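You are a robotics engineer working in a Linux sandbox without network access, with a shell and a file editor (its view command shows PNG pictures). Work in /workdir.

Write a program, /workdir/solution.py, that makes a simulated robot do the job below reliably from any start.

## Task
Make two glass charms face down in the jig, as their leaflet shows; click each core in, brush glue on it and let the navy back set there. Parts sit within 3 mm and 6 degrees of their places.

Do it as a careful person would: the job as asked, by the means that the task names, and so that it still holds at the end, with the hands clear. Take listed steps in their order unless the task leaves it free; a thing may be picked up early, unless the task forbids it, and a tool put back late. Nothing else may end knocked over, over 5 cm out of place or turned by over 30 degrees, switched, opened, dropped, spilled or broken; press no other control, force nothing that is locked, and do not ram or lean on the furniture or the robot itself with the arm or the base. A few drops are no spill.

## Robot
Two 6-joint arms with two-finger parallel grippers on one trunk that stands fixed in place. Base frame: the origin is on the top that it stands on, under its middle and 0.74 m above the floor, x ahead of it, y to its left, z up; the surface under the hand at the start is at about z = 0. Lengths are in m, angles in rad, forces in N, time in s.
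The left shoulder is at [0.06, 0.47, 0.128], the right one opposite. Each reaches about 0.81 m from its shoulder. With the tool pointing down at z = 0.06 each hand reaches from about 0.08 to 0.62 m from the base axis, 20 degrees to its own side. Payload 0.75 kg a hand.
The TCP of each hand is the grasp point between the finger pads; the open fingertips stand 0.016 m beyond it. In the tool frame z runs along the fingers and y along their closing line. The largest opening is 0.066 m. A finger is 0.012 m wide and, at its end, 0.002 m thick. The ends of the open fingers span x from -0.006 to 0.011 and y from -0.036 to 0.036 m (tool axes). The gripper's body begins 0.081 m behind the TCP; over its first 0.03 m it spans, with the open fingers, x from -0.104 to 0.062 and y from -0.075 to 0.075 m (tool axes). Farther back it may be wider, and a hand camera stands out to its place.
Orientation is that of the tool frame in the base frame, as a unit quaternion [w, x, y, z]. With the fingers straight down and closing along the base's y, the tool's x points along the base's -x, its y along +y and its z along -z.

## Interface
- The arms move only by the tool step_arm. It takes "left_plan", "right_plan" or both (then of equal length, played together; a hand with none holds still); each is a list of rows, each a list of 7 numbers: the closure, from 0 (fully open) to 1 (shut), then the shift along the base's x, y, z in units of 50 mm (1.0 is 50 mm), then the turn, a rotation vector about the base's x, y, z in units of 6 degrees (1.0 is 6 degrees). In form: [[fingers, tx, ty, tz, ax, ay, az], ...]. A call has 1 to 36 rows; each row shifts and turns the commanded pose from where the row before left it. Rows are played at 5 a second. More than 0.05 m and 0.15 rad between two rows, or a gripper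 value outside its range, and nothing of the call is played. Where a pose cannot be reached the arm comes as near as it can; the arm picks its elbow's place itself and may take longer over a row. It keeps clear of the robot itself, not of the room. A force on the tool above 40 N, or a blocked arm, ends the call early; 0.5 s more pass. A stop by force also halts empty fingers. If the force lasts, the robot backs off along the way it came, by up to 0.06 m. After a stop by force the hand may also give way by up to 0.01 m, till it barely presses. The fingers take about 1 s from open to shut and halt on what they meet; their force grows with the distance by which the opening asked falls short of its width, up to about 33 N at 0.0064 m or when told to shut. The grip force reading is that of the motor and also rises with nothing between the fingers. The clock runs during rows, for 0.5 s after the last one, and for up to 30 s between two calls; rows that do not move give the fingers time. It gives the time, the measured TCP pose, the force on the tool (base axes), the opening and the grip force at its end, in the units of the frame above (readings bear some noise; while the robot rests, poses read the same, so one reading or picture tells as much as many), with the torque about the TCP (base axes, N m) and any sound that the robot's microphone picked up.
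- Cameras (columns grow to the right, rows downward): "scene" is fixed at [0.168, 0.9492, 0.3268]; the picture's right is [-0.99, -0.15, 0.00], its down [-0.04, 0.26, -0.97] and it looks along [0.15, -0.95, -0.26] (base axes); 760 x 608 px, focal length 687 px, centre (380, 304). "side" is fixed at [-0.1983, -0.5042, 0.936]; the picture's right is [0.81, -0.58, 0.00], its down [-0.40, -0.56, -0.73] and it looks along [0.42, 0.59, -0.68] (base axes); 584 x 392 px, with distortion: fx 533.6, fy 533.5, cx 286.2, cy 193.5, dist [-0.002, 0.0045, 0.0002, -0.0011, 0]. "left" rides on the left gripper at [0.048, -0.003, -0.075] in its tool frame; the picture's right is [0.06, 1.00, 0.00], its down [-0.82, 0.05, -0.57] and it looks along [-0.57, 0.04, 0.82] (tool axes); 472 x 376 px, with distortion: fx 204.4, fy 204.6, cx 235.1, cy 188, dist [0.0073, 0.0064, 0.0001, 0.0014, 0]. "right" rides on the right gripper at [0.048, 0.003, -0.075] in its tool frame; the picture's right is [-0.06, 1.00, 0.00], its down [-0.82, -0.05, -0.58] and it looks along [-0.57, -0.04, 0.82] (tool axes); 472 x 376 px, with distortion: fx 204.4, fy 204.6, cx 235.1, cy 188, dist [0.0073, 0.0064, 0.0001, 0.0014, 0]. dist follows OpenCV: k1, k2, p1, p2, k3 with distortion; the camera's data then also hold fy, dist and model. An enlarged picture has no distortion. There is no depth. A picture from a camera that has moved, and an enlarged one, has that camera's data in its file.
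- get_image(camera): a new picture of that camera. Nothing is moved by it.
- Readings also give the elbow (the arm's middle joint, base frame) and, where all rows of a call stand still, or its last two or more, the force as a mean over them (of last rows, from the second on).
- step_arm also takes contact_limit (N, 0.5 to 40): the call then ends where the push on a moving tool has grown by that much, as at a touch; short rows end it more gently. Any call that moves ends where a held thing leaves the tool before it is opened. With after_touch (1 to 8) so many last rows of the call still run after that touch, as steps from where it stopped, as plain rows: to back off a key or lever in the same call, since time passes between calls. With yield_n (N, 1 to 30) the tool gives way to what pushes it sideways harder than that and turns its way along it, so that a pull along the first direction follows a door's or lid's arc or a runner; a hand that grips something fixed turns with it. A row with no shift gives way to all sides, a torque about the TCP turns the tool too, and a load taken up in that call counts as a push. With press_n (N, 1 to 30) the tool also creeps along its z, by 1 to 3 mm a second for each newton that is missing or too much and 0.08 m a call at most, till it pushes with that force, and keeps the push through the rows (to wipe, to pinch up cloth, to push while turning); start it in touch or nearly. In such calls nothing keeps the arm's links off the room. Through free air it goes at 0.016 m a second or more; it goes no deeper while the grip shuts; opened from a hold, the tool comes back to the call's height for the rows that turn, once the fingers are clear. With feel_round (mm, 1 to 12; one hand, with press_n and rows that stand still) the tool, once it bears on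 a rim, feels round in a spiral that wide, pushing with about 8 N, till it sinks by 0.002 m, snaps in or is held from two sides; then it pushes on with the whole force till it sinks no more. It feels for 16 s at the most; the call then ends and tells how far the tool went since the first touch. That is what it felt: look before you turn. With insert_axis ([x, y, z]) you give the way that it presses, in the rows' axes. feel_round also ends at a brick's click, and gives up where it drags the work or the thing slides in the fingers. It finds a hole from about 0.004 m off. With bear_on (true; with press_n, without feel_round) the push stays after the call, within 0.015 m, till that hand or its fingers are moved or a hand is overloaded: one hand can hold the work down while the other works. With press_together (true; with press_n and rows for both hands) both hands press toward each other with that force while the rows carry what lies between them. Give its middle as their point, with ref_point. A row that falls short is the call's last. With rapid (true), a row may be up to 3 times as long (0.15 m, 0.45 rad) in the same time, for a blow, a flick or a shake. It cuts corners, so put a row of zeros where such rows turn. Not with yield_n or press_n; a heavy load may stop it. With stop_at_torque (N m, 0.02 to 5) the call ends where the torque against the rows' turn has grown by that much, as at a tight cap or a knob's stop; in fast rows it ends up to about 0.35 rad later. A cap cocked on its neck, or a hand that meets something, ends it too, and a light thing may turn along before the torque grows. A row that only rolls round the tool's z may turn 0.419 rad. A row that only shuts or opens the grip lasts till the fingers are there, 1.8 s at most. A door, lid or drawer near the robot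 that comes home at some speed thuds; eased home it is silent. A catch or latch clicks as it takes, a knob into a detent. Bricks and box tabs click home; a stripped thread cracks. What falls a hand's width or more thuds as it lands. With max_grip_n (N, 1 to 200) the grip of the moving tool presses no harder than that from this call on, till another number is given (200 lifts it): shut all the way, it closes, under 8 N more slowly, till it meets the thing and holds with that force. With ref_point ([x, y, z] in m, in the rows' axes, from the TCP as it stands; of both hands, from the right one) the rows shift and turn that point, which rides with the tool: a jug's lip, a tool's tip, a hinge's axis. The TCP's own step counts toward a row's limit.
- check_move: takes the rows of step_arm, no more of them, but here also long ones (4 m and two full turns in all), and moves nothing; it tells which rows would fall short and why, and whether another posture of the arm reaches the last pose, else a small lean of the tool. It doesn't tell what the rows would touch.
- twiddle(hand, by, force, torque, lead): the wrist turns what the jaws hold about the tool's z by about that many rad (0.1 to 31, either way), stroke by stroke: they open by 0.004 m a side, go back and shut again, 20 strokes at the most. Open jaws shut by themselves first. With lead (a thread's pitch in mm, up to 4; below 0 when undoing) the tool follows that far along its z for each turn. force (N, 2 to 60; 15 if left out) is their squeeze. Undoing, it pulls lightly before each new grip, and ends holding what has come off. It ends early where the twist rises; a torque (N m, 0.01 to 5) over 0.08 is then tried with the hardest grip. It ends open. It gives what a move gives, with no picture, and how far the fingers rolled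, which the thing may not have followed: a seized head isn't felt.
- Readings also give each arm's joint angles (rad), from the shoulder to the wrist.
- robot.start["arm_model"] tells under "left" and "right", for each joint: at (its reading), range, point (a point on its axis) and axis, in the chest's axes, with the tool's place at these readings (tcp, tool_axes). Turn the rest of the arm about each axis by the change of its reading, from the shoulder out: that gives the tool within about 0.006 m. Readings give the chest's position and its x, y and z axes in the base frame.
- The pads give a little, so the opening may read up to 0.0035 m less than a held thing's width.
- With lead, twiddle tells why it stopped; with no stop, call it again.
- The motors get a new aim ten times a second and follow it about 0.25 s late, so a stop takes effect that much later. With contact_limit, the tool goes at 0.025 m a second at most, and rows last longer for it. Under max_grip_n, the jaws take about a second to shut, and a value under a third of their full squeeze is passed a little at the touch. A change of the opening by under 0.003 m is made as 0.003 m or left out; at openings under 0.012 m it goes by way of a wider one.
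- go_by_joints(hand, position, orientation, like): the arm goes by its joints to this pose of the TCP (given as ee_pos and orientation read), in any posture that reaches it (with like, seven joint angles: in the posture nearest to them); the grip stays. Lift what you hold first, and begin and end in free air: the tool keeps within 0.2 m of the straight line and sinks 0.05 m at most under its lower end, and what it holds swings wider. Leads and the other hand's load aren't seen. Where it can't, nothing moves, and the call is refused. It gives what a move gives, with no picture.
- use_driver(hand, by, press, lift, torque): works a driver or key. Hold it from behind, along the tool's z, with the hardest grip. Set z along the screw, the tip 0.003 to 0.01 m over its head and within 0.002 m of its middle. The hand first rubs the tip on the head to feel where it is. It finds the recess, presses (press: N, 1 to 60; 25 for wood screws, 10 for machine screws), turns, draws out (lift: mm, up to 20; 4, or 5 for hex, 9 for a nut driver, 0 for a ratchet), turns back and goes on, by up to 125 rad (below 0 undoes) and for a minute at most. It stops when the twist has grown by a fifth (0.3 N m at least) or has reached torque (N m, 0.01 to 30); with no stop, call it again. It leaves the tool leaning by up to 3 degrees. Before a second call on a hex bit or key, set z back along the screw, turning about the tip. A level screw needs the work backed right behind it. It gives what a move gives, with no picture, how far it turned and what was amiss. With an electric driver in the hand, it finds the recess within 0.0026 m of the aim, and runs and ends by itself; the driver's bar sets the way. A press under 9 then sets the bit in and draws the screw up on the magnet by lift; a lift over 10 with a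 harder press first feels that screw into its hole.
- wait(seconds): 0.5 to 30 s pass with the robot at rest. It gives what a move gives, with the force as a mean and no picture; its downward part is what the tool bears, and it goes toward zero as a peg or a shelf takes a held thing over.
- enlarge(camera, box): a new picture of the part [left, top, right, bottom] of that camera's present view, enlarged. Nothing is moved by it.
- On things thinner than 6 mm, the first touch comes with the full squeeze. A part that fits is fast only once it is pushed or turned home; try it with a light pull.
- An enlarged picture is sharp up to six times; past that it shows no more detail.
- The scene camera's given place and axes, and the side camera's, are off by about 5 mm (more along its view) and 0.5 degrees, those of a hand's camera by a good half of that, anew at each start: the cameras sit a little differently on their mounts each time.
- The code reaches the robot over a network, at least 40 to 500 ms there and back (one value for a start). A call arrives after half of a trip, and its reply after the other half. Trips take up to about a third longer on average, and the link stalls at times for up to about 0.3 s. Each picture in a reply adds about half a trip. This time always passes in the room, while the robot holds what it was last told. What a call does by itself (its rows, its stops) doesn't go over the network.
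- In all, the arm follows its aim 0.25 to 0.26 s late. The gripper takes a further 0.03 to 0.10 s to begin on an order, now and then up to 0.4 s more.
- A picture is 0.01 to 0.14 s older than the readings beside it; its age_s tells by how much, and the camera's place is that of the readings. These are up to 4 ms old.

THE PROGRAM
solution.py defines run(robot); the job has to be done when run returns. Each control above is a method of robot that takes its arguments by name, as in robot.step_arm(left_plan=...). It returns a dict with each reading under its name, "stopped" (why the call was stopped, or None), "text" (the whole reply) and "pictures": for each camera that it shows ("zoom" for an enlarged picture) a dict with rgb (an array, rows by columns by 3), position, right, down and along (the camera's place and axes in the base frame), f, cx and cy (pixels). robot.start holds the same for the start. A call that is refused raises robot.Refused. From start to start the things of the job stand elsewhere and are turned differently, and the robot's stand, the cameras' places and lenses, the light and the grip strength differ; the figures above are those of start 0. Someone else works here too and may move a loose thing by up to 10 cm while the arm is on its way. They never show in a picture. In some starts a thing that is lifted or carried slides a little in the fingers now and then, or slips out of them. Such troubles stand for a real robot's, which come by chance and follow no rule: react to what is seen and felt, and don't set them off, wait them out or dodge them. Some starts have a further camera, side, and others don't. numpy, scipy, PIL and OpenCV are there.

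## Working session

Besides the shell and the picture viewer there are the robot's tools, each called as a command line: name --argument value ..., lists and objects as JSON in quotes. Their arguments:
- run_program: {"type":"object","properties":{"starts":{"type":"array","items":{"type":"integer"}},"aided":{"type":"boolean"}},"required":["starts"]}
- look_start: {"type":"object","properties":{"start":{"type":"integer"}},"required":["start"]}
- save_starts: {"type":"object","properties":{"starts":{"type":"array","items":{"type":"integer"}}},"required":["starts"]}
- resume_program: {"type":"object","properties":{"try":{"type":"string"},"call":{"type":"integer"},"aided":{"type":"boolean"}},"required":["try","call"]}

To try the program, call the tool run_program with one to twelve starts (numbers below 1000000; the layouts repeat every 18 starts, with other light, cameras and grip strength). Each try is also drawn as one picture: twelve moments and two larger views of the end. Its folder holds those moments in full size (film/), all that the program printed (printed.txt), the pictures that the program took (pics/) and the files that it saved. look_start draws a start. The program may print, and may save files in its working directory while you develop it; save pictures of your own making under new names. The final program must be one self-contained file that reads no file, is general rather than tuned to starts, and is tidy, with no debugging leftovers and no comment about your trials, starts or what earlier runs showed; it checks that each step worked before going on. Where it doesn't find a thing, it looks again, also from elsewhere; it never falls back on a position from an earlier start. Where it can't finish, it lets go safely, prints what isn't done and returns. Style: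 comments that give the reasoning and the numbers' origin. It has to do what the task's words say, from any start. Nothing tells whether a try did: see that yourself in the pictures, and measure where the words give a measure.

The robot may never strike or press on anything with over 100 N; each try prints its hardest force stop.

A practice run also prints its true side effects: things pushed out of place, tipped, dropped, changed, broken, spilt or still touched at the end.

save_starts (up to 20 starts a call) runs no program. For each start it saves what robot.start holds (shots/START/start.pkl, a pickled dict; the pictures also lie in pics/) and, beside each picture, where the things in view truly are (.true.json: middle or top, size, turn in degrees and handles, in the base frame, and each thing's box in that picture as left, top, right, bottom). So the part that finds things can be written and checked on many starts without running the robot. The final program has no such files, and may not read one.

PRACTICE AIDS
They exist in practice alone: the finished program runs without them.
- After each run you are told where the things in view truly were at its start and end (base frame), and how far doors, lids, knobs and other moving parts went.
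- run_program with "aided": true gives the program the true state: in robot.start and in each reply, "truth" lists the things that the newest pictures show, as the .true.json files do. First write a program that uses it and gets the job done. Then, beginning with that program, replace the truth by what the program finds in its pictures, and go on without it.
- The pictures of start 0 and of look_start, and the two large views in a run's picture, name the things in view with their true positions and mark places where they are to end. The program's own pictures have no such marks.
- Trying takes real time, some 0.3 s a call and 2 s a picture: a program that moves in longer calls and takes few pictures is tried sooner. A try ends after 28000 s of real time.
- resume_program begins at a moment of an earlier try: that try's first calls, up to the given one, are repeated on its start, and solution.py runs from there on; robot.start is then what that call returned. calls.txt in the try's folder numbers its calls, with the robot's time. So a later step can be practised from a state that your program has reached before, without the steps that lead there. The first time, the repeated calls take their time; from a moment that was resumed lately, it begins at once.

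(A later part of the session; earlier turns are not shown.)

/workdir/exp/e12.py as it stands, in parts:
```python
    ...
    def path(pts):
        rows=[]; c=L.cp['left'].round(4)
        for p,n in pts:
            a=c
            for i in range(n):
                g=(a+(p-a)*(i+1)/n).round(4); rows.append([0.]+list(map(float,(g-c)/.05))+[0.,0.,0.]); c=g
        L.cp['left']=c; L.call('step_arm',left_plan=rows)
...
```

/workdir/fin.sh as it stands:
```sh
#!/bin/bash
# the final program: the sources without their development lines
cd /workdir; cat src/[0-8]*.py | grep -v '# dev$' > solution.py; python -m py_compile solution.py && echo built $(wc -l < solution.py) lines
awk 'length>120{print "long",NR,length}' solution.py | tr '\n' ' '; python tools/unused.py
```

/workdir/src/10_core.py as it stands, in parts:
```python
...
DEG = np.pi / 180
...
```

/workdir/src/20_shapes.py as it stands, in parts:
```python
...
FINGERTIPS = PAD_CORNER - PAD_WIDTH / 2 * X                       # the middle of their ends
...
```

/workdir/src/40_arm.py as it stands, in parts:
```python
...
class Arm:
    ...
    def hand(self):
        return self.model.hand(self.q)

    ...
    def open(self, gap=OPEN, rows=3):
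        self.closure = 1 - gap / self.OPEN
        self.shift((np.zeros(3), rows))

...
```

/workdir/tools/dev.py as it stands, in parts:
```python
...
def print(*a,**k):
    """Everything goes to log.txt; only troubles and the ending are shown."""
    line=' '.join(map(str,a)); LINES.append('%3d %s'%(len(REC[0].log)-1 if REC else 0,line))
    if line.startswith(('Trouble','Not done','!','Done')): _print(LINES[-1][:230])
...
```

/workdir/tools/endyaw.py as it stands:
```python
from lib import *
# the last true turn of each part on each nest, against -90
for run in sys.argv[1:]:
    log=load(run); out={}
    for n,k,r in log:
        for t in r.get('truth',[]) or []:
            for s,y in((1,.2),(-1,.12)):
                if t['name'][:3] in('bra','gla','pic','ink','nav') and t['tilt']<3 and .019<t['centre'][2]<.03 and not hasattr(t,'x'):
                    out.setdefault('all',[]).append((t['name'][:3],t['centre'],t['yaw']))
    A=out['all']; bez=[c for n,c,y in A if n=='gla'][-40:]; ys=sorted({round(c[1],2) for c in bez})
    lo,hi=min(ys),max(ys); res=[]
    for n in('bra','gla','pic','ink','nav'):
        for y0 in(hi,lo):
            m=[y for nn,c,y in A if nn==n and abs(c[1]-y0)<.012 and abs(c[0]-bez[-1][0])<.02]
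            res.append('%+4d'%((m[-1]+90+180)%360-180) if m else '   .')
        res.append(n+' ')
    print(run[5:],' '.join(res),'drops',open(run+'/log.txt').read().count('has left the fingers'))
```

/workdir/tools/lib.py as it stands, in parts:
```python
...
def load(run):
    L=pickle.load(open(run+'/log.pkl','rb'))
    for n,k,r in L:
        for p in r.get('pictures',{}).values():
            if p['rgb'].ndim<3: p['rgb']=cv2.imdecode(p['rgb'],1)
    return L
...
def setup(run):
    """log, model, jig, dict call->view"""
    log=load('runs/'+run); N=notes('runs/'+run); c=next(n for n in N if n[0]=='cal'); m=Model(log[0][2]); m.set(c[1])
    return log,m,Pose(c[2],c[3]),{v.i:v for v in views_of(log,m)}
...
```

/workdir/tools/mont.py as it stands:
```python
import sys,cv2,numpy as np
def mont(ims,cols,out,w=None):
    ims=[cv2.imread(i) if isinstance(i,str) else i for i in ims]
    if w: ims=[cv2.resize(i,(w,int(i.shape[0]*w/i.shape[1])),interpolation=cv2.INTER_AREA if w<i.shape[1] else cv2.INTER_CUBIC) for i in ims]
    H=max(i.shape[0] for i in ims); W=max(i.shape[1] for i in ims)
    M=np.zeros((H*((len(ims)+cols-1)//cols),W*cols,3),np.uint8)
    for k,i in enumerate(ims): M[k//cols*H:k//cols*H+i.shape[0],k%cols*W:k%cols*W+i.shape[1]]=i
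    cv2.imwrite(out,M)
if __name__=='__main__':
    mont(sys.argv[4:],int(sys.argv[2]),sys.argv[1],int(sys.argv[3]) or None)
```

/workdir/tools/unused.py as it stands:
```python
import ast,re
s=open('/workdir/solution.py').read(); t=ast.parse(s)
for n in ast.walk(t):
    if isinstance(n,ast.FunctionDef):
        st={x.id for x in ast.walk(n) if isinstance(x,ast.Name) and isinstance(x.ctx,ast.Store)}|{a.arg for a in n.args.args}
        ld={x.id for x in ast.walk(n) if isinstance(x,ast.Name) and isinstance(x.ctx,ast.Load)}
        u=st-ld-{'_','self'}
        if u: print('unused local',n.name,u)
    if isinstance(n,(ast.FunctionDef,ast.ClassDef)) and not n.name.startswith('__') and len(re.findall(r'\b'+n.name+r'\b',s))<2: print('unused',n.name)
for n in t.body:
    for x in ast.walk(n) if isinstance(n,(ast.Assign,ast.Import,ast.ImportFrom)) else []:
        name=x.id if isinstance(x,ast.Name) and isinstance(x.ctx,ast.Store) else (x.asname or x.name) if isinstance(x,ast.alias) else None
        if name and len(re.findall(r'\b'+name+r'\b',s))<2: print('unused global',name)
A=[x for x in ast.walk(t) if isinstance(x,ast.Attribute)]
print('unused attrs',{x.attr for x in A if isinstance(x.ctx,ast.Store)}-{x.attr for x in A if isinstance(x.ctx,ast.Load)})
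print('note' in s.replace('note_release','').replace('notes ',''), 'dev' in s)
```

```bash
cd /workdir && python tools/endyaw.py $(ls -d runs/060_* runs/062_* | grep -v "start33") 2>&1 | cut -c1-120; python - <<'E'
import sys; sys.path.insert(0,'tools')
from lib import *
log=load('runs/058_start18')
ims=[list(log[i][2]['pictures'].values())[0]['rgb'][:,:,::-1] for i in (49,) ]
for i in (49,): print([(t['name'],t['centre'],t['yaw'],t['tilt']) for t in log[i][2]['truth'] if 'pic' in t['name'] or 'sample' in t['name']], ims[0].shape)
sc=cv2.imread('start0/pics/000_scene.png'); print(sc.shape)
a=cv2.resize(ims[0],(763,608)); cv2.imwrite('view/a.png',np.hstack([a,sc]))
import pickle
for s in range(0,18,3):
    st=pickle.load(open(f'shots/{s}/start.pkl','rb')); p=st['pictures']['scene']; print(s,np.round(p['position'],2),np.round(p['along'],2),round(p['f']),np.shape(p['rgb']))
E
```

```text
060_start30   -1   -2 bra    -2   +0 gla    -1   -1 pic    -2   +0 ink    -2   +2 nav  drops 0
060_start31   +0   +2 bra    -2   -1 gla    -3   -1 pic    -1   +0 ink    -1   +1 nav  drops 0
060_start32   -1   +2 bra    -4   +0 gla    -1   -6 pic    -1   +1 ink    -1   +1 nav  drops 1
060_start34   +0   +0 bra    +2   +0 gla    +5   +0 pic    -1   +0 ink    +0   +1 nav  drops 1
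060_start35   +0   -1 bra    +0   +5 gla    -3   -1 pic    -2   +0 ink    -2   +1 nav  drops 0
060_start36   +0   +0 bra    +1   +1 gla     .    . pic     .    . ink     .    . nav  drops 0
060_start37   -2   -1 bra    -5   +5 gla    -6   -1 pic    +0   +0 ink    +0   +1 nav  drops 2
060_start38   +0   -1 bra    +0   -1 gla    +0  +18 pic    +0   -1 ink    +0   +0 nav  drops 1
060_start39   +0   -1 bra    -4   +0 gla    -1   -1 pic    -5   +0 ink    -1   +2 nav  drops 0
060_start40   +0   -1 bra    +1   -1 gla    +1   -1 pic    +0   -1 ink    +1   +1 nav  drops 1
060_start41   +2   +1 bra    -1   +1 gla   +17   -4 pic   -10   +6 ink    -1   +2 nav  drops 3
062_start42   +0   -1 bra    -1   +0 gla    -1   +0 pic    +0   +1 ink    -1   +2 nav  drops 1
062_start43   +1   +3 bra    +0   +1 gla    -1   +0 pic    +0   +2 ink    -1   +2 nav  drops 0
062_start44   +0   +1 bra    +0   +0 gla    +0   +1 pic    +1   -1 ink    +0   +1 nav  drops 0
062_start45   +2   -1 bra    -2   +4 gla    -5   -6 pic    -1   +0 ink    -1   +1 nav  drops 0
062_start46   +2   +0 bra    +2   +2 gla    +0   +1 pic    +0   +1 ink    +0   +1 nav  drops 0
062_start47   +1   +0 bra    -2   +2 gla    -2   -1 pic    -1   +1 ink    -2   +1 nav  drops 0
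062_start48   -3   +0 bra    -4   +0 gla    -5   -1 pic    -4   +0 ink    -2   +1 nav  drops 0
062_start49   -1   -1 bra    -2   +1 gla    -3   -1 pic    -2   +0 ink    -1   +2 nav  drops 0
062_start50   +0   -1 bra    -2   +1 gla    -8   +0 pic    -4   +1 ink    -1   +1 nav  drops 1
062_start51   -1   -1 bra    +1   -1 gla    -1    . pic     .    . ink     .    . nav  drops 2
062_start52   +0   -1 bra    -1   +2 gla    -1   -1 pic    -2   +0 ink    -1   +1 nav  drops 1
062_start53   -1   -1 bra    +5   +0 gla    -2   -1 pic    -1   +0 ink    +0    . nav  drops 1
[('picture disc', [0.313, 0.323, 0.019], 159.0, 180), ('picture disc', [0.413, -0.017, 0.019], -93.0, 0), ('sample charm', [0.377, 0.403, 0.014], -82.0, 0)] (376, 472, 3)
(608, 760, 3)
0 [0.17 0.95 0.33] [ 0.15 -0.95 -0.26] 687 (608, 760, 3)
3 [0.35 0.9  0.43] [-0.19 -0.9  -0.39] 744 (608, 760, 3)
6 [0.57 0.74 0.51] [-0.42 -0.74 -0.52] 806 (608, 760, 3)
9 [0.1  0.84 0.41] [ 0.24 -0.9  -0.37] 749 (608, 760, 3)
12 [0.04 0.97 0.38] [ 0.28 -0.91 -0.31] 809 (608, 760, 3)
15 [-0.41 -0.65  0.57] [ 0.69  0.62 -0.37] 602 (608, 760, 3)
```

View /workdir/view/a.png

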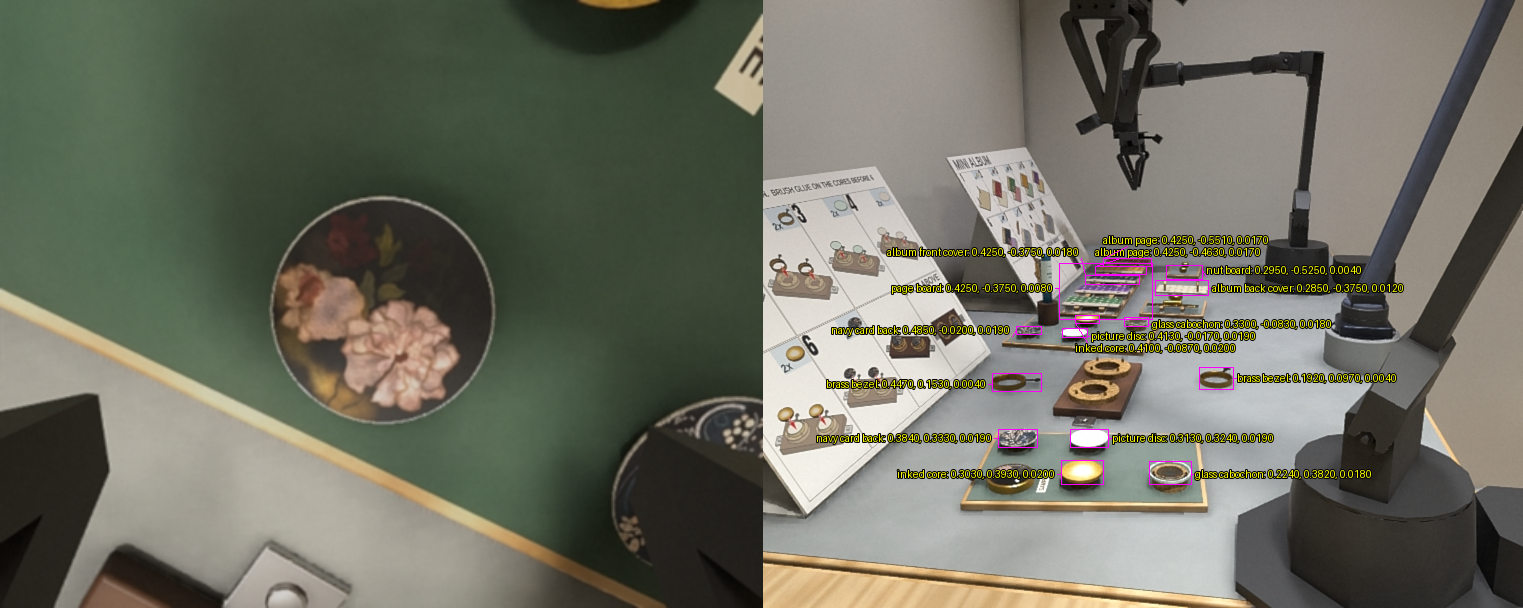

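```bash
cd /workdir && cat > tools/trace.py <<'E'
from lib import *
# usage: trace.py run name first last : the true pose of a part in each picture, beside the log
run,key,a,b=sys.argv[1],sys.argv[2],int(sys.argv[3]),int(sys.argv[4]); log,m,jig,V=setup(run)
L={}
for l in open('runs/'+run+'/log.txt').read().split('\n'):
    w=l.split()
    if w and w[0].isdigit() and w[1] in('Trouble:','slide','pick','lay','held','edge','examine'): L.setdefault(int(w[0]),[]).append(w[1])
last=None; out=[]
for i in range(a,min(b+1,len(log))):
    r=log[i][2]; out+=L.get(i,[])
    if r.get('pictures') and i in V:
        T=[t for t in r.get('truth',[]) if t['name'].startswith(key) and np.linalg.norm((np.array(t['centre'])-V[i].hand@FINGERTIPS)[:2])<.07]
        if T:
            t=min(T,key=lambda t:np.linalg.norm((np.array(t['centre'])-V[i].hand@FINGERTIPS)[:2])); hy=np.arctan2(-V[i].hand.R[0,1],V[i].hand.R[1,1])/DEG
            s='[%d y%d t%d h%d]'%(i,t['yaw'],t['tilt'],hy)
            if (t['yaw'],t['tilt'])!=last: out.append(s)
            last=(t['yaw'],t['tilt'])
print(run,' '.join(out))
E
python tools/trace.py 060_start38 pic 170 270; python tools/trace.py 060_start41 pic 170 290; python tools/trace.py 062_start50 pic 145 200; python tools/trace.py 062_start51 pic 168 335;python tools/trace.py 076_start51 pic 1 85; python tools/trace.py 060_start34 pic 165 370; python tools/trace.py 060_start32 pic 180 230;  python tools/yaws.py 062_start45 062_start48 060_start37 060_start39 060_start35 062_start49 | tr '|' '\n' | grep -v bac | awk '{printf "%s | ", $0} /start/{printf "\n"}' | cut -c1-330
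```

```text
060_start38 [171 y-90 t0 h-39] [175 y-93 t0 h-96] pick Trouble: Trouble: [187 y-72 t0 h-21] examine examine slide edge [223 y-73 t0 h87] slide edge [240 y-72 t0 h87] pick held [252 y-71 t3 h88] held [255 y-71 t1 h88] lay [265 y-71 t0 h-47]
060_start41 [178 y-103 t0 h-63] pick Trouble: [189 y-107 t0 h-4] examine pick Trouble: Trouble: [206 y-80 t0 h-12] examine examine slide edge [242 y-79 t0 h-103] slide edge [258 y-80 t0 h-103] pick held [270 y-73 t1 h-97] lay [277 y-73 t0 h-50] [281 y-96 t0 h-93] pick held [290 y-94 t2 h-87]
062_start50 [152 y-78 t0 h-38] pick held [164 y-97 t1 h-50] Trouble: [170 y-97 t0 h-50] slide Trouble: [182 y-99 t0 h-50] [186 y-86 t0 h-84] pick held [196 y-90 t2 h-88]
062_start51 [170 y-100 t0 h-96] pick Trouble: [182 y-107 t0 h-30] examine pick Trouble: [199 y-103 t21 h-30] examine examine examine pick Trouble: [236 y-104 t20 h-31] examine slide [252 y-105 t15 h-31] examine pick Trouble: [270 y-112 t0 h-32] examine examine slide edge slide Trouble: [328 y-114 t9 h81] [331 y-115 t22 h-32] examine
076_start51 [2 y-115 t22 h-32] examine slide [19 y-114 t0 h-34] examine slide edge slide edge pick held [73 y-104 t3 h91] held [76 y-104 t1 h91] lay [85 y-104 t0 h-55]
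060_start34 held lay [178 y-102 t0 h-61] pick held [187 y-95 t2 h-50] Trouble: Trouble: [193 y-99 t29 h-50] examine examine pick Trouble: [228 y-85 t0 h-19] examine examine slide edge [319 y-84 t0 h-179] slide edge pick held [345 y-85 t2 h178] lay [352 y-85 t0 h-50] [356 y-87 t0 h-85] pick held [366 y-90 t2 h-87]
060_start32 [181 y-86 t0 h-84] pick Trouble: [196 y-93 t0 h-35] examine pick held [212 y-96 t3 h-87] lay [223 y-96 t0 h-57]
062_start45 gla+1 roll +0 cmd -0 drop -2 =-2  | 
 gla-1 roll +4 cmd -0 drop +0 =+4  |  pic+1 roll -4 cmd -1 drop +0 =-5  |  pic-1 roll +0 cmd -0 drop -6 =-6  |  cor+1 roll -1 cmd -0 drop +0 =-1  |  cor-1 roll +0 cmd -0 drop +0 =+0  | 062_start48 gla+1 roll -3 cmd -1 drop -1 =-4  | 
 gla-1 roll +0 cmd -1 drop +1 =+0  |  pic+1 roll +1 cmd -1 drop -5 =-5  |  pic-1 roll +0 cmd -1 drop -1 =-1  |  cor+1 roll -2 cmd -1 drop -1 =-4  |  cor-1 roll +1 cmd -1 drop +0 =+0  | 060_start37 gla+1 roll -6 cmd +0 drop +1 =-5  | 
 gla-1 roll +7 cmd -0 drop -2 =+5  |  pic+1 roll -6 cmd +0 drop -0 =-6  |  pic-1 roll -0 cmd -1 drop +0 =-1  |  cor+1 roll -0 cmd +1 drop -0 =+0  |  cor-1 roll +20 cmd -21 drop +2 =+1  |  cor-1 roll -0 cmd -1 drop +2 =+1  |  cor-1 roll -0 cmd -1 drop +2 =+1  | 060_start39 gla+1 roll -2 cmd -0 drop -2 =-4  | 
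 gla-1 roll +0 cmd -0 drop +0 =+0  |  pic+1 roll +0 cmd -0 drop -1 =-1  |  pic-1 roll +0 cmd -0 drop -1 =-1  |  cor+1 roll -0 cmd -1 drop -4 =-5  |  cor-1 roll -0 cmd +0 drop +1 =+1  | 060_start35 gla+1 roll +1 cmd -1 drop +0 =+0  | 
 gla-1 roll +0 cmd -1 drop +5 =+5  |  pic+1 roll -0 cmd -1 drop -2 =-3  |  pic-1 roll -1 cmd -1 drop +0 =-1  |  cor+1 roll +0 cmd -1 drop -2 =-2  |  cor-1 roll +0 cmd -0 drop +0 =+0  | 062_start49 gla+1 roll +0 cmd -0 drop -1 =-1  | 
 gla-1 roll -0 cmd +0 drop +1 =+1  |  pic+1 roll +0 cmd -0 drop -2 =-2  |  pic-1 roll -0 cmd -1 drop -0 =-1  |  cor+1 roll -0 cmd -0 drop -1 =-2  |  cor-1 roll +1 cmd -1 drop -0 =+0  | 
```

```bash
cd /workdir && ./fin.sh && grep -n "dev\b\|note(\|truth" solution.py
```

```text
built 2162 lines
unused local board_outline {'eye'}
unused local rim_outline {'eye'}
unused local outline {'eye'}
unused attrs set()
False False
```

run_program --starts '[54,55,56,57,58,59,60,61,62,63,64,65]'

```text
start 54: the program ran to its end; ended at 907 s after 466 calls; force stops 0; side effects: none; picture: runs/077_start54/film.png
truly, at the start (base frame, m): brass bezel middle [0.447, 0.153, 0.004], turned 99.0 degrees; glass cabochon middle [0.224, 0.382, 0.018], turned -82.0 degrees; picture disc middle [0.313, 0.324, 0.019], turned -82.0 degrees; navy card back middle [0.384, 0.333, 0.019], turned -82.0 degrees; brass bezel middle [0.192, 0.097, 0.004], turned 159.0 degrees; glass cabochon middle [0.33, -0.083, 0.018], turned -93.0 degrees; picture disc middle [0.413, -0.017, 0.019], turned -93.0 degrees; navy card back middle [0.485, -0.02, 0.019], turned -93.0 degrees; inked core middle [0.303, 0.393, 0.02], turned -82.0 degrees; inked core middle [0.41, -0.087, 0.02], turned -93.0 degrees; album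 page middle [0.425, -0.463, 0.017], turned -90.0 degrees; album page middle [0.425, -0.551, 0.017], turned -90.0 degrees; album front cover middle [0.425, -0.375, 0.018], turned -90.0 degrees; page board middle [0.425, -0.375, 0.008], turned -90.0 degrees; nut board middle [0.295, -0.525, 0.004], turned -90.0 degrees; album back cover middle [0.285, -0.375, 0.012], turned -90.0 degrees
truly, at the end (base frame, m): brass bezel middle [0.344, 0.201, 0.024], turned -88.0 degrees; glass cabochon middle [0.334, 0.2, 0.02], turned -89.0 degrees; picture disc middle [0.335, 0.2, 0.024], turned -89.0 degrees; navy card back middle [0.384, 0.333, 0.019], turned -82.0 degrees; brass bezel middle [0.344, 0.121, 0.024], turned -91.0 degrees; glass cabochon middle [0.335, 0.121, 0.02], turned -89.0 degrees; picture disc middle [0.335, 0.121, 0.024], turned -90.0 degrees; navy card back middle [0.485, -0.02, 0.019], turned -93.0 degrees; inked core middle [0.334, 0.2, 0.026], turned -89.0 degrees; inked core middle [0.335, 0.121, 0.026], turned -90.0 degrees; brush glue middle [0.475, -0.09, 0.068], turned -93.0 degrees; right layer board middle [0.407, -0.052, 0.022], turned -93.0 degrees; album page middle [0.425, -0.199, 0.017], turned -90.0 degrees; album page middle [0.425, -0.463, 0.017], turned -90.0 degrees; album page middle [0.425, -0.551, 0.017], turned -90.0 degrees; album front cover middle [0.425, -0.375, 0.018], turned -90.0 degrees
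Trouble: the hand doesn't come to rest at its place.
Trouble: the hand doesn't come to rest at its place.
Trouble: the hand doesn't come to rest at its place.
Trouble: the hand doesn't come to rest at its place.
Trouble: the hand doesn't come to rest at its place.
Trouble: the hand doesn't come to rest at its place.
Trouble: the hand doesn't come to rest at its place.
Trouble: the hand doesn't come to rest at its place.
Trouble: the hand doesn't come to rest at its place.
Not done, because the hand doesn't come to rest at its place: gluing the left core, gluing the right core, putting the brush back, laying the left back, laying the right back, letting the glue set.

start 55: the program ran to its end; ended at 1177 s after 420 calls; force stops 0; side effects: none; picture: runs/077_start55/film.png
truly, at the start (base frame, m): brass bezel middle [0.409, 0.14, 0.004], turned -16.0 degrees; glass cabochon middle [0.272, 0.449, 0.018], turned -118.0 degrees; picture disc middle [0.31, 0.35, 0.019], turned -118.0 degrees; navy card back middle [0.374, 0.316, 0.019], turned -118.0 degrees; brass bezel middle [0.167, -0.104, 0.004], turned -29.0 degrees; glass cabochon middle [0.283, -0.077, 0.018], turned -89.0 degrees; picture disc middle [0.361, -0.005, 0.019], turned -89.0 degrees; navy card back middle [0.433, -0.004, 0.019], turned -89.0 degrees; inked core middle [0.343, 0.411, 0.02], turned -118.0 degrees; inked core middle [0.363, -0.075, 0.02], turned -89.0 degrees; album page middle [0.375, -0.463, 0.017], turned -90.0 degrees; album page middle [0.375, -0.551, 0.017], turned -90.0 degrees; album front cover middle [0.375, -0.375, 0.018], turned -90.0 degrees; album leaflet middle [0.559, -0.375, 0.133], turned -90.0 degrees; page board middle [0.375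, -0.375, 0.008], turned -90.0 degrees; nut board middle [0.245, -0.525, 0.004], turned -90.0 degrees
truly, at the end (base frame, m): brass bezel middle [0.294, 0.2, 0.024], turned -91.0 degrees; glass cabochon middle [0.284, 0.2, 0.02], turned -91.0 degrees; picture disc middle [0.284, 0.201, 0.024], turned -91.0 degrees; navy card back middle [0.284, 0.201, 0.028], turned -91.0 degrees; brass bezel middle [0.294, 0.12, 0.024], turned -90.0 degrees; glass cabochon middle [0.284, 0.12, 0.02], turned -85.0 degrees; picture disc middle [0.284, 0.12, 0.024], turned -91.0 degrees; navy card back middle [0.284, 0.12, 0.028], turned -88.0 degrees; inked core middle [0.284, 0.2, 0.026], turned -92.0 degrees; inked core middle [0.284, 0.12, 0.026], turned -89.0 degrees; album page middle [0.375, -0.463, 0.017], turned -90.0 degrees; album page middle [0.375, -0.551, 0.017], turned -90.0 degrees; album front cover middle [0.375, -0.375, 0.018], turned -90.0 degrees; album leaflet middle [0.559, -0.375, 0.133], turned -90.0 degrees; page board middle [0.375, -0.375, 0.008], turned -90.0 degrees; nut board middle [0.245, -0.525, 0.004], turned -90.0 degrees
Trouble: the left bezel lies askew.
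Trouble: the held thing has left the fingers.
Trouble: the left bezel isn't down between the pins.
Done: both charms are made.

start 56: the program ran to its end; ended at 1074 s after 387 calls; force stops 0; side effects: none; picture: runs/077_start56/film.png
truly, at the start (base frame, m): brass bezel middle [0.176, 0.315, 0.006], turned 99.0 degrees; glass cabochon middle [0.215, 0.418, 0.018], turned -83.0 degrees; picture disc middle [0.304, 0.359, 0.019], turned -83.0 degrees; navy card back middle [0.375, 0.368, 0.019], turned -83.0 degrees; brass bezel middle [0.2, 0.001, 0.004], turned 162.0 degrees; glass cabochon middle [0.304, -0.028, 0.018], turned -93.0 degrees; picture disc middle [0.387, 0.038, 0.019], turned -93.0 degrees; navy card back middle [0.459, 0.035, 0.019], turned -93.0 degrees; inked core middle [0.295, 0.428, 0.02], turned -83.0 degrees; inked core middle [0.384, -0.032, 0.02], turned -93.0 degrees; brush glue middle [0.449, -0.035, 0.068], turned -93.0 degrees; right layer board middle [0.38, 0.004, 0.022], turned -93.0 degrees; sample charm middle [0.368, 0.438, 0.014], turned -83.0 degrees; spine strap middle [0.285, -0.149, 0.021], turned -90.0 degrees; left layer board middle [0.294, 0.393, 0.009], turned -83.0 degrees; trim board middle [0.285, -0.175, 0.008], turned -90.0 degrees
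truly, at the end (base frame, m): brass bezel middle [0.344, 0.251, 0.024], turned -87.0 degrees; glass cabochon middle [0.334, 0.251, 0.02], turned -88.0 degrees; picture disc middle [0.334, 0.251, 0.024], turned -89.0 degrees; navy card back middle [0.334, 0.251, 0.028], turned -89.0 degrees; brass bezel middle [0.344, 0.171, 0.024], turned -90.0 degrees; glass cabochon middle [0.335, 0.17, 0.02], turned -92.0 degrees; picture disc middle [0.334, 0.17, 0.024], turned -85.0 degrees; navy card back middle [0.335, 0.171, 0.028], turned -89.0 degrees; inked core middle [0.335, 0.251, 0.026], turned -89.0 degrees; inked core middle [0.335, 0.171, 0.026], turned -91.0 degrees; left layer board middle [0.294, 0.393, 0.009], turned -83.0 degrees; album page middle [0.425, -0.413, 0.017], turned -90.0 degrees; sample charm middle [0.368, 0.438, 0.014], turned -83.0 degrees; nut board middle [0.295, -0.475, 0.004], turned -90.0 degrees; album front cover middle [0.425, -0.325, 0.018], turned -90.0 degrees; album back cover middle [0.285, -0.325, 0.012], turned -90.0 degrees
Done: both charms are made.

start 57: the program ran to its end; ended at 999 s after 363 calls; force stops 0; side effects: none; picture: runs/077_start57/film.png
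truly, at the start (base frame, m): brass bezel middle [0.108, 0.164, 0.004], turned -178.0 degrees; glass cabochon middle [0.207, 0.392, 0.018], turned -69.0 degrees; picture disc middle [0.307, 0.355, 0.019], turned -69.0 degrees; navy card back middle [0.374, 0.381, 0.019], turned -69.0 degrees; brass bezel middle [0.411, 0.147, 0.004], turned -1.0 degrees; glass cabochon middle [0.235, -0.088, 0.018], turned -74.0 degrees; picture disc middle [0.293, 0.002, 0.019], turned -74.0 degrees; navy card back middle [0.362, 0.021, 0.019], turned -74.0 degrees; inked core middle [0.281, 0.421, 0.02], turned -69.0 degrees; inked core middle [0.312, -0.066, 0.02], turned -74.0 degrees; album page middle [0.375, -0.463, 0.017], turned -90.0 degrees; album page middle [0.375, -0.551, 0.017], turned -90.0 degrees; album front cover middle [0.375, -0.375, 0.018], turned -90.0 degrees; album leaflet middle [0.559, -0.375, 0.133], turned -90.0 degrees; page board middle [0.375, -0.375, 0.008], turned -90.0 degrees; nut board middle [0.245, -0.525, 0.004], turned -90.0 degrees
truly, at the end (base frame, m): brass bezel middle [0.294, 0.2, 0.024], turned -89.0 degrees; glass cabochon middle [0.284, 0.201, 0.02], turned -89.0 degrees; picture disc middle [0.284, 0.2, 0.024], turned -90.0 degrees; navy card back middle [0.284, 0.2, 0.028], turned -91.0 degrees; brass bezel middle [0.295, 0.121, 0.024], turned -88.0 degrees; glass cabochon middle [0.285, 0.121, 0.02], turned -90.0 degrees; picture disc middle [0.285, 0.121, 0.024], turned -91.0 degrees; navy card back middle [0.285, 0.121, 0.028], turned -89.0 degrees; inked core middle [0.284, 0.2, 0.026], turned -90.0 degrees; inked core middle [0.285, 0.121, 0.026], turned -89.0 degrees; album page middle [0.375, -0.463, 0.017], turned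 -90.0 degrees; album page middle [0.375, -0.551, 0.017], turned -90.0 degrees; album front cover middle [0.375, -0.375, 0.018], turned -90.0 degrees; album leaflet middle [0.559, -0.375, 0.133], turned -90.0 degrees; page board middle [0.375, -0.375, 0.008], turned -90.0 degrees; nut board middle [0.245, -0.525, 0.004], turned -90.0 degrees
Done: both charms are made.

start 58: the program ran to its end; ended at 1183 s after 400 calls; force stops 0; side effects: none; picture: runs/077_start58/film.png
truly, at the start (base frame, m): brass bezel middle [0.219, 0.258, 0.006], turned 138.0 degrees; glass cabochon middle [0.237, 0.388, 0.018], turned -72.0 degrees; picture disc middle [0.335, 0.345, 0.019], turned -72.0 degrees; navy card back middle [0.403, 0.367, 0.019], turned -72.0 degrees; brass bezel middle [0.441, 0.119, 0.004], turned -45.0 degrees; glass cabochon middle [0.311, -0.063, 0.018], turned -89.0 degrees; picture disc middle [0.39, 0.009, 0.019], turned -89.0 degrees; navy card back middle [0.462, 0.01, 0.019], turned -89.0 degrees; inked core middle [0.314, 0.412, 0.02], turned -72.0 degrees; inked core middle [0.391, -0.061, 0.02], turned -89.0 degrees; album page middle [0.425, -0.463, 0.017], turned -90.0 degrees; album page middle [0.425, -0.551, 0.017], turned -90.0 degrees; album front cover middle [0.425, -0.375, 0.018], turned -90.0 degrees; page board middle [0.425, -0.375, 0.008], turned -90.0 degrees; nut board middle [0.295, -0.525, 0.004], turned -90.0 degrees; album back cover middle [0.285, -0.375, 0.012], turned -90.0 degrees
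truly, at the end (base frame, m): brass bezel middle [0.344, 0.201, 0.024], turned -88.0 degrees; glass cabochon middle [0.335, 0.2, 0.02], turned -89.0 degrees; picture disc middle [0.335, 0.2, 0.024], turned -89.0 degrees; navy card back middle [0.335, 0.2, 0.028], turned -90.0 degrees; brass bezel middle [0.344, 0.12, 0.024], turned -91.0 degrees; picture disc middle [0.335, 0.12, 0.024], turned -91.0 degrees; navy card back middle [0.333, 0.12, 0.028], turned -90.0 degrees; inked core middle [0.335, 0.2, 0.026], turned -89.0 degrees; inked core middle [0.334, 0.12, 0.026], turned -91.0 degrees; album page middle [0.425, -0.463, 0.017], turned -90.0 degrees; album page middle [0.425, -0.551, 0.017], turned -90.0 degrees; album front cover middle [0.425, -0.375, 0.018], turned -90.0 degrees; page board middle [0.425, -0.375, 0.008], turned -90.0 degrees; nut board middle [0.295, -0.525, 0.004], turned -90.0 degrees; album back cover middle [0.285, -0.375, 0.012], turned -90.0 degrees; album leaflet middle [0.609, -0.375, 0.133], turned -90.0 degrees
Done: both charms are made.

start 59: the program ran to its end; ended at 1179 s after 396 calls; force stops 0; side effects: none; picture: runs/077_start59/film.png
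truly, at the start (base frame, m): brass bezel middle [0.169, 0.304, 0.008], turned 74.0 degrees; glass cabochon middle [0.226, 0.405, 0.018], turned -103.0 degrees; picture disc middle [0.288, 0.319, 0.019], turned -103.0 degrees; navy card back middle [0.358, 0.302, 0.019], turned -103.0 degrees; brass bezel middle [0.387, 0.141, 0.004], turned -44.0 degrees; glass cabochon middle [0.229, -0.065, 0.018], turned -96.0 degrees; picture disc middle [0.316, -0.003, 0.019], turned -96.0 degrees; navy card back middle [0.387, -0.011, 0.019], turned -96.0 degrees; inked core middle [0.304, 0.387, 0.02], turned -103.0 degrees; inked core middle [0.309, -0.073, 0.02], turned -96.0 degrees; album page middle [0.375, -0.463, 0.017], turned -90.0 degrees; album page middle [0.375, -0.551, 0.017], turned -90.0 degrees; album front cover middle [0.375, -0.375, 0.018], turned -90.0 degrees; album leaflet middle [0.559, -0.375, 0.133], turned -90.0 degrees; page board middle [0.375, -0.375, 0.008], turned -90.0 degrees; nut board middle [0.245, -0.525, 0.004], turned -90.0 degrees
truly, at the end (base frame, m): brass bezel middle [0.294, 0.2, 0.024], turned -90.0 degrees; glass cabochon middle [0.284, 0.201, 0.02], turned -91.0 degrees; picture disc middle [0.284, 0.2, 0.024], turned -90.0 degrees; navy card back middle [0.284, 0.2, 0.029], turned -91.0 degrees; brass bezel middle [0.294, 0.12, 0.024], turned -90.0 degrees; glass cabochon middle [0.284, 0.12, 0.02], turned -89.0 degrees; picture disc middle [0.284, 0.12, 0.024], turned -90.0 degrees; navy card back middle [0.284, 0.121, 0.028], turned -88.0 degrees; inked core middle [0.284, 0.2, 0.026], turned -91.0 degrees; inked core middle [0.284, 0.12, 0.026], turned -89.0 degrees; album page middle [0.375, -0.463, 0.017],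 turned -90.0 degrees; album page middle [0.375, -0.551, 0.017], turned -90.0 degrees; album front cover middle [0.375, -0.375, 0.018], turned -90.0 degrees; album leaflet middle [0.559, -0.375, 0.133], turned -90.0 degrees; page board middle [0.375, -0.375, 0.008], turned -90.0 degrees; left layer board middle [0.292, 0.354, 0.009], turned -103.0 degrees
Trouble: the hand rests on something.
Done: both charms are made.

start 60: the program ran to its end; ended at 1112 s after 379 calls; force stops 0; side effects: none; picture: runs/077_start60/film.png
truly, at the start (base frame, m): brass bezel middle [0.405, 0.185, 0.004], turned -65.0 degrees; glass cabochon middle [0.187, 0.374, 0.018], turned -88.0 degrees; picture disc middle [0.269, 0.307, 0.019], turned -88.0 degrees; navy card back middle [0.341, 0.309, 0.019], turned -88.0 degrees; brass bezel middle [0.379, -0.065, 0.008], turned -175.0 degrees; glass cabochon middle [0.18, -0.086, 0.018], turned -80.0 degrees; picture disc middle [0.247, -0.004, 0.019], turned -80.0 degrees; navy card back middle [0.318, 0.009, 0.019], turned -80.0 degrees; inked core middle [0.267, 0.377, 0.02], turned -88.0 degrees; inked core middle [0.259, -0.073, 0.02], turned -80.0 degrees; album page middle [0.375, -0.463, 0.017], turned -90.0 degrees; album page middle [0.375, -0.551, 0.017], turned -90.0 degrees; album front cover middle [0.375, -0.375, 0.018], turned -90.0 degrees; album leaflet middle [0.559, -0.375, 0.133], turned -90.0 degrees; page board middle [0.375, -0.375, 0.008], turned -90.0 degrees; sample charm middle [0.341, 0.379, 0.014], turned -88.0 degrees
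truly, at the end (base frame, m): brass bezel middle [0.294, 0.2, 0.024], turned -90.0 degrees; glass cabochon middle [0.285, 0.2, 0.02], turned -91.0 degrees; picture disc middle [0.284, 0.199, 0.024], turned -91.0 degrees; navy card back middle [0.285, 0.2, 0.028], turned -91.0 degrees; brass bezel middle [0.294, 0.119, 0.024], turned -89.0 degrees; glass cabochon middle [0.285, 0.119, 0.02], turned -90.0 degrees; picture disc middle [0.285, 0.119, 0.024], turned -90.0 degrees; navy card back middle [0.285, 0.119, 0.028], turned -88.0 degrees; inked core middle [0.285, 0.2, 0.026], turned -90.0 degrees; inked core middle [0.285, 0.119, 0.026], turned -89.0 degrees; album page middle [0.375, -0.463, 0.017], turned -90.0 degrees; album page middle [0.375, -0.551, 0.017], turned -90.0 degrees; album front cover middle [0.375, -0.375, 0.018], turned -90.0 degrees; album leaflet middle [0.559, -0.375, 0.133], turned -90.0 degrees; page board middle [0.375, -0.375, 0.008], turned -90.0 degrees; left layer board middle [0.263, 0.342, 0.009], turned -88.0 degrees
Done: both charms are made.

start 61: the program ran to its end; ended at 1214 s after 405 calls; force stops 0; side effects: none; picture: runs/077_start61/film.png
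truly, at the start (base frame, m): brass bezel middle [0.403, 0.253, 0.004], turned -39.0 degrees; glass cabochon middle [0.202, 0.436, 0.018], turned -87.0 degrees; picture disc middle [0.285, 0.37, 0.019], turned -87.0 degrees; navy card back middle [0.357, 0.373, 0.019], turned -87.0 degrees; brass bezel middle [0.284, -0.033, 0.012], turned 48.0 degrees; glass cabochon middle [0.194, -0.042, 0.018], turned -109.0 degrees; picture disc middle [0.292, -0.002, 0.019], turned -109.0 degrees; navy card back middle [0.361, -0.026, 0.019], turned -109.0 degrees; inked core middle [0.282, 0.44, 0.02], turned -87.0 degrees; inked core middle [0.27, -0.068, 0.02], turned -109.0 degrees; album page middle [0.375, -0.463, 0.017], turned -90.0 degrees; album page middle [0.375, -0.551, 0.017], turned -90.0 degrees; album front cover middle [0.375, -0.375, 0.018], turned -90.0 degrees; album leaflet middle [0.559, -0.375, 0.133], turned -90.0 degrees; page board middle [0.375, -0.375, 0.008], turned -90.0 degrees; nut board middle [0.245, -0.525, 0.004], turned -90.0 degrees
truly, at the end (base frame, m): brass bezel middle [0.295, 0.2, 0.024], turned -91.0 degrees; glass cabochon middle [0.285, 0.201, 0.02], turned -90.0 degrees; picture disc middle [0.285, 0.2, 0.024], turned -91.0 degrees; navy card back middle [0.285, 0.201, 0.028], turned -91.0 degrees; brass bezel middle [0.294, 0.12, 0.024], turned -88.0 degrees; glass cabochon middle [0.284, 0.119, 0.02], turned -89.0 degrees; picture disc middle [0.284, 0.119, 0.024], turned -90.0 degrees; navy card back middle [0.285, 0.12, 0.028], turned -88.0 degrees; inked core middle [0.285, 0.201, 0.026], turned -91.0 degrees; inked core middle [0.284, 0.12, 0.026], turned -88.0 degrees; album page middle [0.375, -0.463, 0.017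], turned -90.0 degrees; album page middle [0.375, -0.551, 0.017], turned -90.0 degrees; album front cover middle [0.375, -0.375, 0.018], turned -90.0 degrees; album leaflet middle [0.559, -0.375, 0.133], turned -90.0 degrees; page board middle [0.375, -0.375, 0.008], turned -90.0 degrees; nut board middle [0.245, -0.525, 0.004], turned -90.0 degrees
Done: both charms are made.

start 62: the program ran to its end; ended at 1158 s after 377 calls; force stops 0; side effects: none; picture: runs/077_start62/film.png
truly, at the start (base frame, m): brass bezel middle [0.463, 0.216, 0.004], turned -27.0 degrees; glass cabochon middle [0.276, 0.457, 0.018], turned -111.0 degrees; picture disc middle [0.326, 0.363, 0.019], turned -111.0 degrees; navy card back middle [0.393, 0.337, 0.019], turned -111.0 degrees; brass bezel middle [0.267, 0.132, 0.004], turned -153.0 degrees; glass cabochon middle [0.228, -0.057, 0.018], turned -95.0 degrees; picture disc middle [0.314, 0.006, 0.019], turned -95.0 degrees; navy card back middle [0.386, 0.0, 0.019], turned -95.0 degrees; inked core middle [0.351, 0.428, 0.02], turned -111.0 degrees; inked core middle [0.308, -0.064, 0.02], turned -95.0 degrees; album page middle [0.425, -0.463, 0.017], turned -90.0 degrees; album page middle [0.425, -0.551, 0.017], turned -90.0 degrees; album front cover middle [0.425, -0.375, 0.018], turned -90.0 degrees; page board middle [0.425, -0.375, 0.008], turned -90.0 degrees; nut board middle [0.295, -0.525, 0.004], turned -90.0 degrees; album back cover middle [0.285, -0.375, 0.012], turned -90.0 degrees
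truly, at the end (base frame, m): brass bezel middle [0.344, 0.199, 0.024], turned -91.0 degrees; glass cabochon middle [0.335, 0.199, 0.02], turned -89.0 degrees; picture disc middle [0.335, 0.2, 0.024], turned -89.0 degrees; navy card back middle [0.335, 0.2, 0.028], turned -89.0 degrees; brass bezel middle [0.344, 0.12, 0.024], turned -92.0 degrees; glass cabochon middle [0.335, 0.121, 0.02], turned -90.0 degrees; picture disc middle [0.335, 0.121, 0.024], turned -88.0 degrees; navy card back middle [0.335, 0.121, 0.028], turned -90.0 degrees; inked core middle [0.335, 0.2, 0.026], turned -89.0 degrees; inked core middle [0.335, 0.121, 0.026], turned -91.0 degrees; album page middle [0.425, -0.463, 0.017], turned -90.0 degrees; album page middle [0.425, -0.551, 0.017], turned -90.0 degrees; album front cover middle [0.425, -0.375, 0.018], turned -90.0 degrees; page board middle [0.425, -0.375, 0.008], turned -90.0 degrees; nut board middle [0.295, -0.525, 0.004], turned -90.0 degrees; album back cover middle [0.285, -0.375, 0.012], turned -90.0 degrees
Done: both charms are made.

start 63: the program ran to its end; ended at 1133 s after 396 calls; force stops 0; side effects: none; picture: runs/077_start63/film.png
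truly, at the start (base frame, m): brass bezel middle [0.415, 0.097, 0.004], turned 91.0 degrees; glass cabochon middle [0.17, 0.351, 0.018], turned -77.0 degrees; picture disc middle [0.264, 0.3, 0.019], turned -77.0 degrees; navy card back middle [0.334, 0.316, 0.019], turned -77.0 degrees; brass bezel middle [0.2, 0.191, 0.004], turned 62.0 degrees; glass cabochon middle [0.235, -0.08, 0.018], turned -83.0 degrees; picture disc middle [0.306, -0.001, 0.019], turned -83.0 degrees; navy card back middle [0.378, 0.008, 0.019], turned -83.0 degrees; inked core middle [0.248, 0.369, 0.02], turned -77.0 degrees; inked core middle [0.315, -0.071, 0.02], turned -83.0 degrees; album page middle [0.375, -0.463, 0.017], turned -90.0 degrees; album page middle [0.375, -0.551, 0.017], turned -90.0 degrees; album front cover middle [0.375, -0.375, 0.018], turned -90.0 degrees; album leaflet middle [0.559, -0.375, 0.133], turned -90.0 degrees; page board middle [0.375, -0.375, 0.008], turned -90.0 degrees; nut board middle [0.245, -0.525, 0.004], turned -90.0 degrees
truly, at the end (base frame, m): brass bezel middle [0.294, 0.12, 0.024], turned -90.0 degrees; glass cabochon middle [0.284, 0.201, 0.02], turned -91.0 degrees; picture disc middle [0.285, 0.201, 0.024], turned -92.0 degrees; navy card back middle [0.284, 0.201, 0.028], turned -92.0 degrees; brass bezel middle [0.294, 0.2, 0.024], turned -90.0 degrees; glass cabochon middle [0.285, 0.12, 0.02], turned -89.0 degrees; picture disc middle [0.285, 0.12, 0.024], turned -91.0 degrees; navy card back middle [0.284, 0.12, 0.028], turned -89.0 degrees; inked core middle [0.285, 0.2, 0.026], turned -91.0 degrees; inked core middle [0.285, 0.12, 0.026], turned -90.0 degrees; album page middle [0.375, -0.463, 0.017], turned -90.0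 degrees; album page middle [0.375, -0.551, 0.017], turned -90.0 degrees; album front cover middle [0.375, -0.375, 0.018], turned -90.0 degrees; album leaflet middle [0.559, -0.375, 0.133], turned -90.0 degrees; page board middle [0.375, -0.375, 0.008], turned -90.0 degrees; left layer board middle [0.251, 0.333, 0.009], turned -77.0 degrees
Done: both charms are made.

start 64: the program ran to its end; ended at 1110 s after 400 calls; force stops 0; side effects: none; picture: runs/077_start64/film.png
truly, at the start (base frame, m): brass bezel middle [0.408, 0.092, 0.004], turned -137.0 degrees; glass cabochon middle [0.212, 0.45, 0.018], turned -88.0 degrees; picture disc middle [0.294, 0.383, 0.019], turned -88.0 degrees; navy card back middle [0.366, 0.385, 0.019], turned -88.0 degrees; brass bezel middle [0.144, 0.102, 0.004], turned 92.0 degrees; glass cabochon middle [0.25, -0.08, 0.018], turned -90.0 degrees; picture disc middle [0.33, -0.01, 0.019], turned -90.0 degrees; navy card back middle [0.402, -0.01, 0.019], turned -90.0 degrees; inked core middle [0.292, 0.453, 0.02], turned -88.0 degrees; inked core middle [0.33, -0.08, 0.02], turned -90.0 degrees; album page middle [0.375, -0.463, 0.017], turned -90.0 degrees; album page middle [0.375, -0.551, 0.017], turned -90.0 degrees; album front cover middle [0.375, -0.375, 0.018], turned -90.0 degrees; album leaflet middle [0.559, -0.375, 0.133], turned -90.0 degrees; page board middle [0.375, -0.375, 0.008], turned -90.0 degrees; nut board middle [0.245, -0.525, 0.004], turned -90.0 degrees
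truly, at the end (base frame, m): brass bezel middle [0.294, 0.12, 0.024], turned -89.0 degrees; glass cabochon middle [0.284, 0.199, 0.02], turned -87.0 degrees; picture disc middle [0.285, 0.2, 0.024], turned -93.0 degrees; navy card back middle [0.285, 0.2, 0.029], turned -90.0 degrees; brass bezel middle [0.294, 0.199, 0.024], turned -93.0 degrees; glass cabochon middle [0.285, 0.12, 0.02], turned -89.0 degrees; picture disc middle [0.285, 0.12, 0.024], turned -91.0 degrees; navy card back middle [0.284, 0.12, 0.028], turned -88.0 degrees; inked core middle [0.285, 0.2, 0.026], turned -94.0 degrees; inked core middle [0.285, 0.12, 0.026], turned -89.0 degrees; album page middle [0.375, -0.463, 0.017], turned -90.0 degrees; album page middle [0.375, -0.551, 0.017], turned -90.0 degrees; album front cover middle [0.375, -0.375, 0.018], turned -90.0 degrees; album leaflet middle [0.559, -0.375, 0.133], turned -90.0 degrees; page board middle [0.375, -0.375, 0.008], turned -90.0 degrees; nut board middle [0.245, -0.525, 0.004], turned -90.0 degrees
Trouble: the held thing has left the fingers.
Done: both charms are made.

start 65: the program ran to its end; ended at 1171 s after 407 calls; force stops 0; side effects: none; picture: runs/077_start65/film.png
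truly, at the start (base frame, m): brass bezel middle [0.248, 0.277, 0.004], turned -47.0 degrees; glass cabochon middle [0.247, 0.465, 0.018], turned -100.0 degrees; picture disc middle [0.313, 0.382, 0.019], turned -100.0 degrees; navy card back middle [0.383, 0.369, 0.019], turned -100.0 degrees; brass bezel middle [0.385, 0.131, 0.004], turned 32.0 degrees; glass cabochon middle [0.241, -0.089, 0.018], turned -90.0 degrees; picture disc middle [0.321, -0.02, 0.019], turned -90.0 degrees; navy card back middle [0.393, -0.02, 0.019], turned -90.0 degrees; inked core middle [0.325, 0.451, 0.02], turned -100.0 degrees; inked core middle [0.321, -0.09, 0.02], turned -90.0 degrees; album page middle [0.375, -0.463, 0.017], turned -90.0 degrees; album page middle [0.375, -0.551, 0.017], turned -90.0 degrees; album front cover middle [0.375, -0.375, 0.018], turned -90.0 degrees; album leaflet middle [0.559, -0.375, 0.133], turned -90.0 degrees; page board middle [0.375, -0.375, 0.008], turned -90.0 degrees; nut board middle [0.245, -0.525, 0.004], turned -90.0 degrees
truly, at the end (base frame, m): brass bezel middle [0.294, 0.201, 0.024], turned -88.0 degrees; glass cabochon middle [0.285, 0.201, 0.02], turned -91.0 degrees; picture disc middle [0.285, 0.201, 0.024], turned -93.0 degrees; navy card back middle [0.285, 0.201, 0.028], turned -91.0 degrees; brass bezel middle [0.294, 0.12, 0.024], turned -90.0 degrees; glass cabochon middle [0.284, 0.121, 0.02], turned -91.0 degrees; picture disc middle [0.285, 0.12, 0.024], turned -93.0 degrees; navy card back middle [0.285, 0.12, 0.028], turned -89.0 degrees; inked core middle [0.285, 0.201, 0.026], turned -91.0 degrees; inked core middle [0.284, 0.12, 0.026], turned -89.0 degrees; album page middle [0.375, -0.463, 0.017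], turned -90.0 degrees; album page middle [0.375, -0.551, 0.017], turned -90.0 degrees; album front cover middle [0.375, -0.375, 0.018], turned -90.0 degrees; album leaflet middle [0.559, -0.375, 0.133], turned -90.0 degrees; page board middle [0.375, -0.375, 0.008], turned -90.0 degrees; album page middle [0.375, -0.287, 0.017], turned -90.0 degrees
Trouble: the held thing has left the fingers.
Trouble: the held thing has left the fingers.
Done: both charms are made.
```

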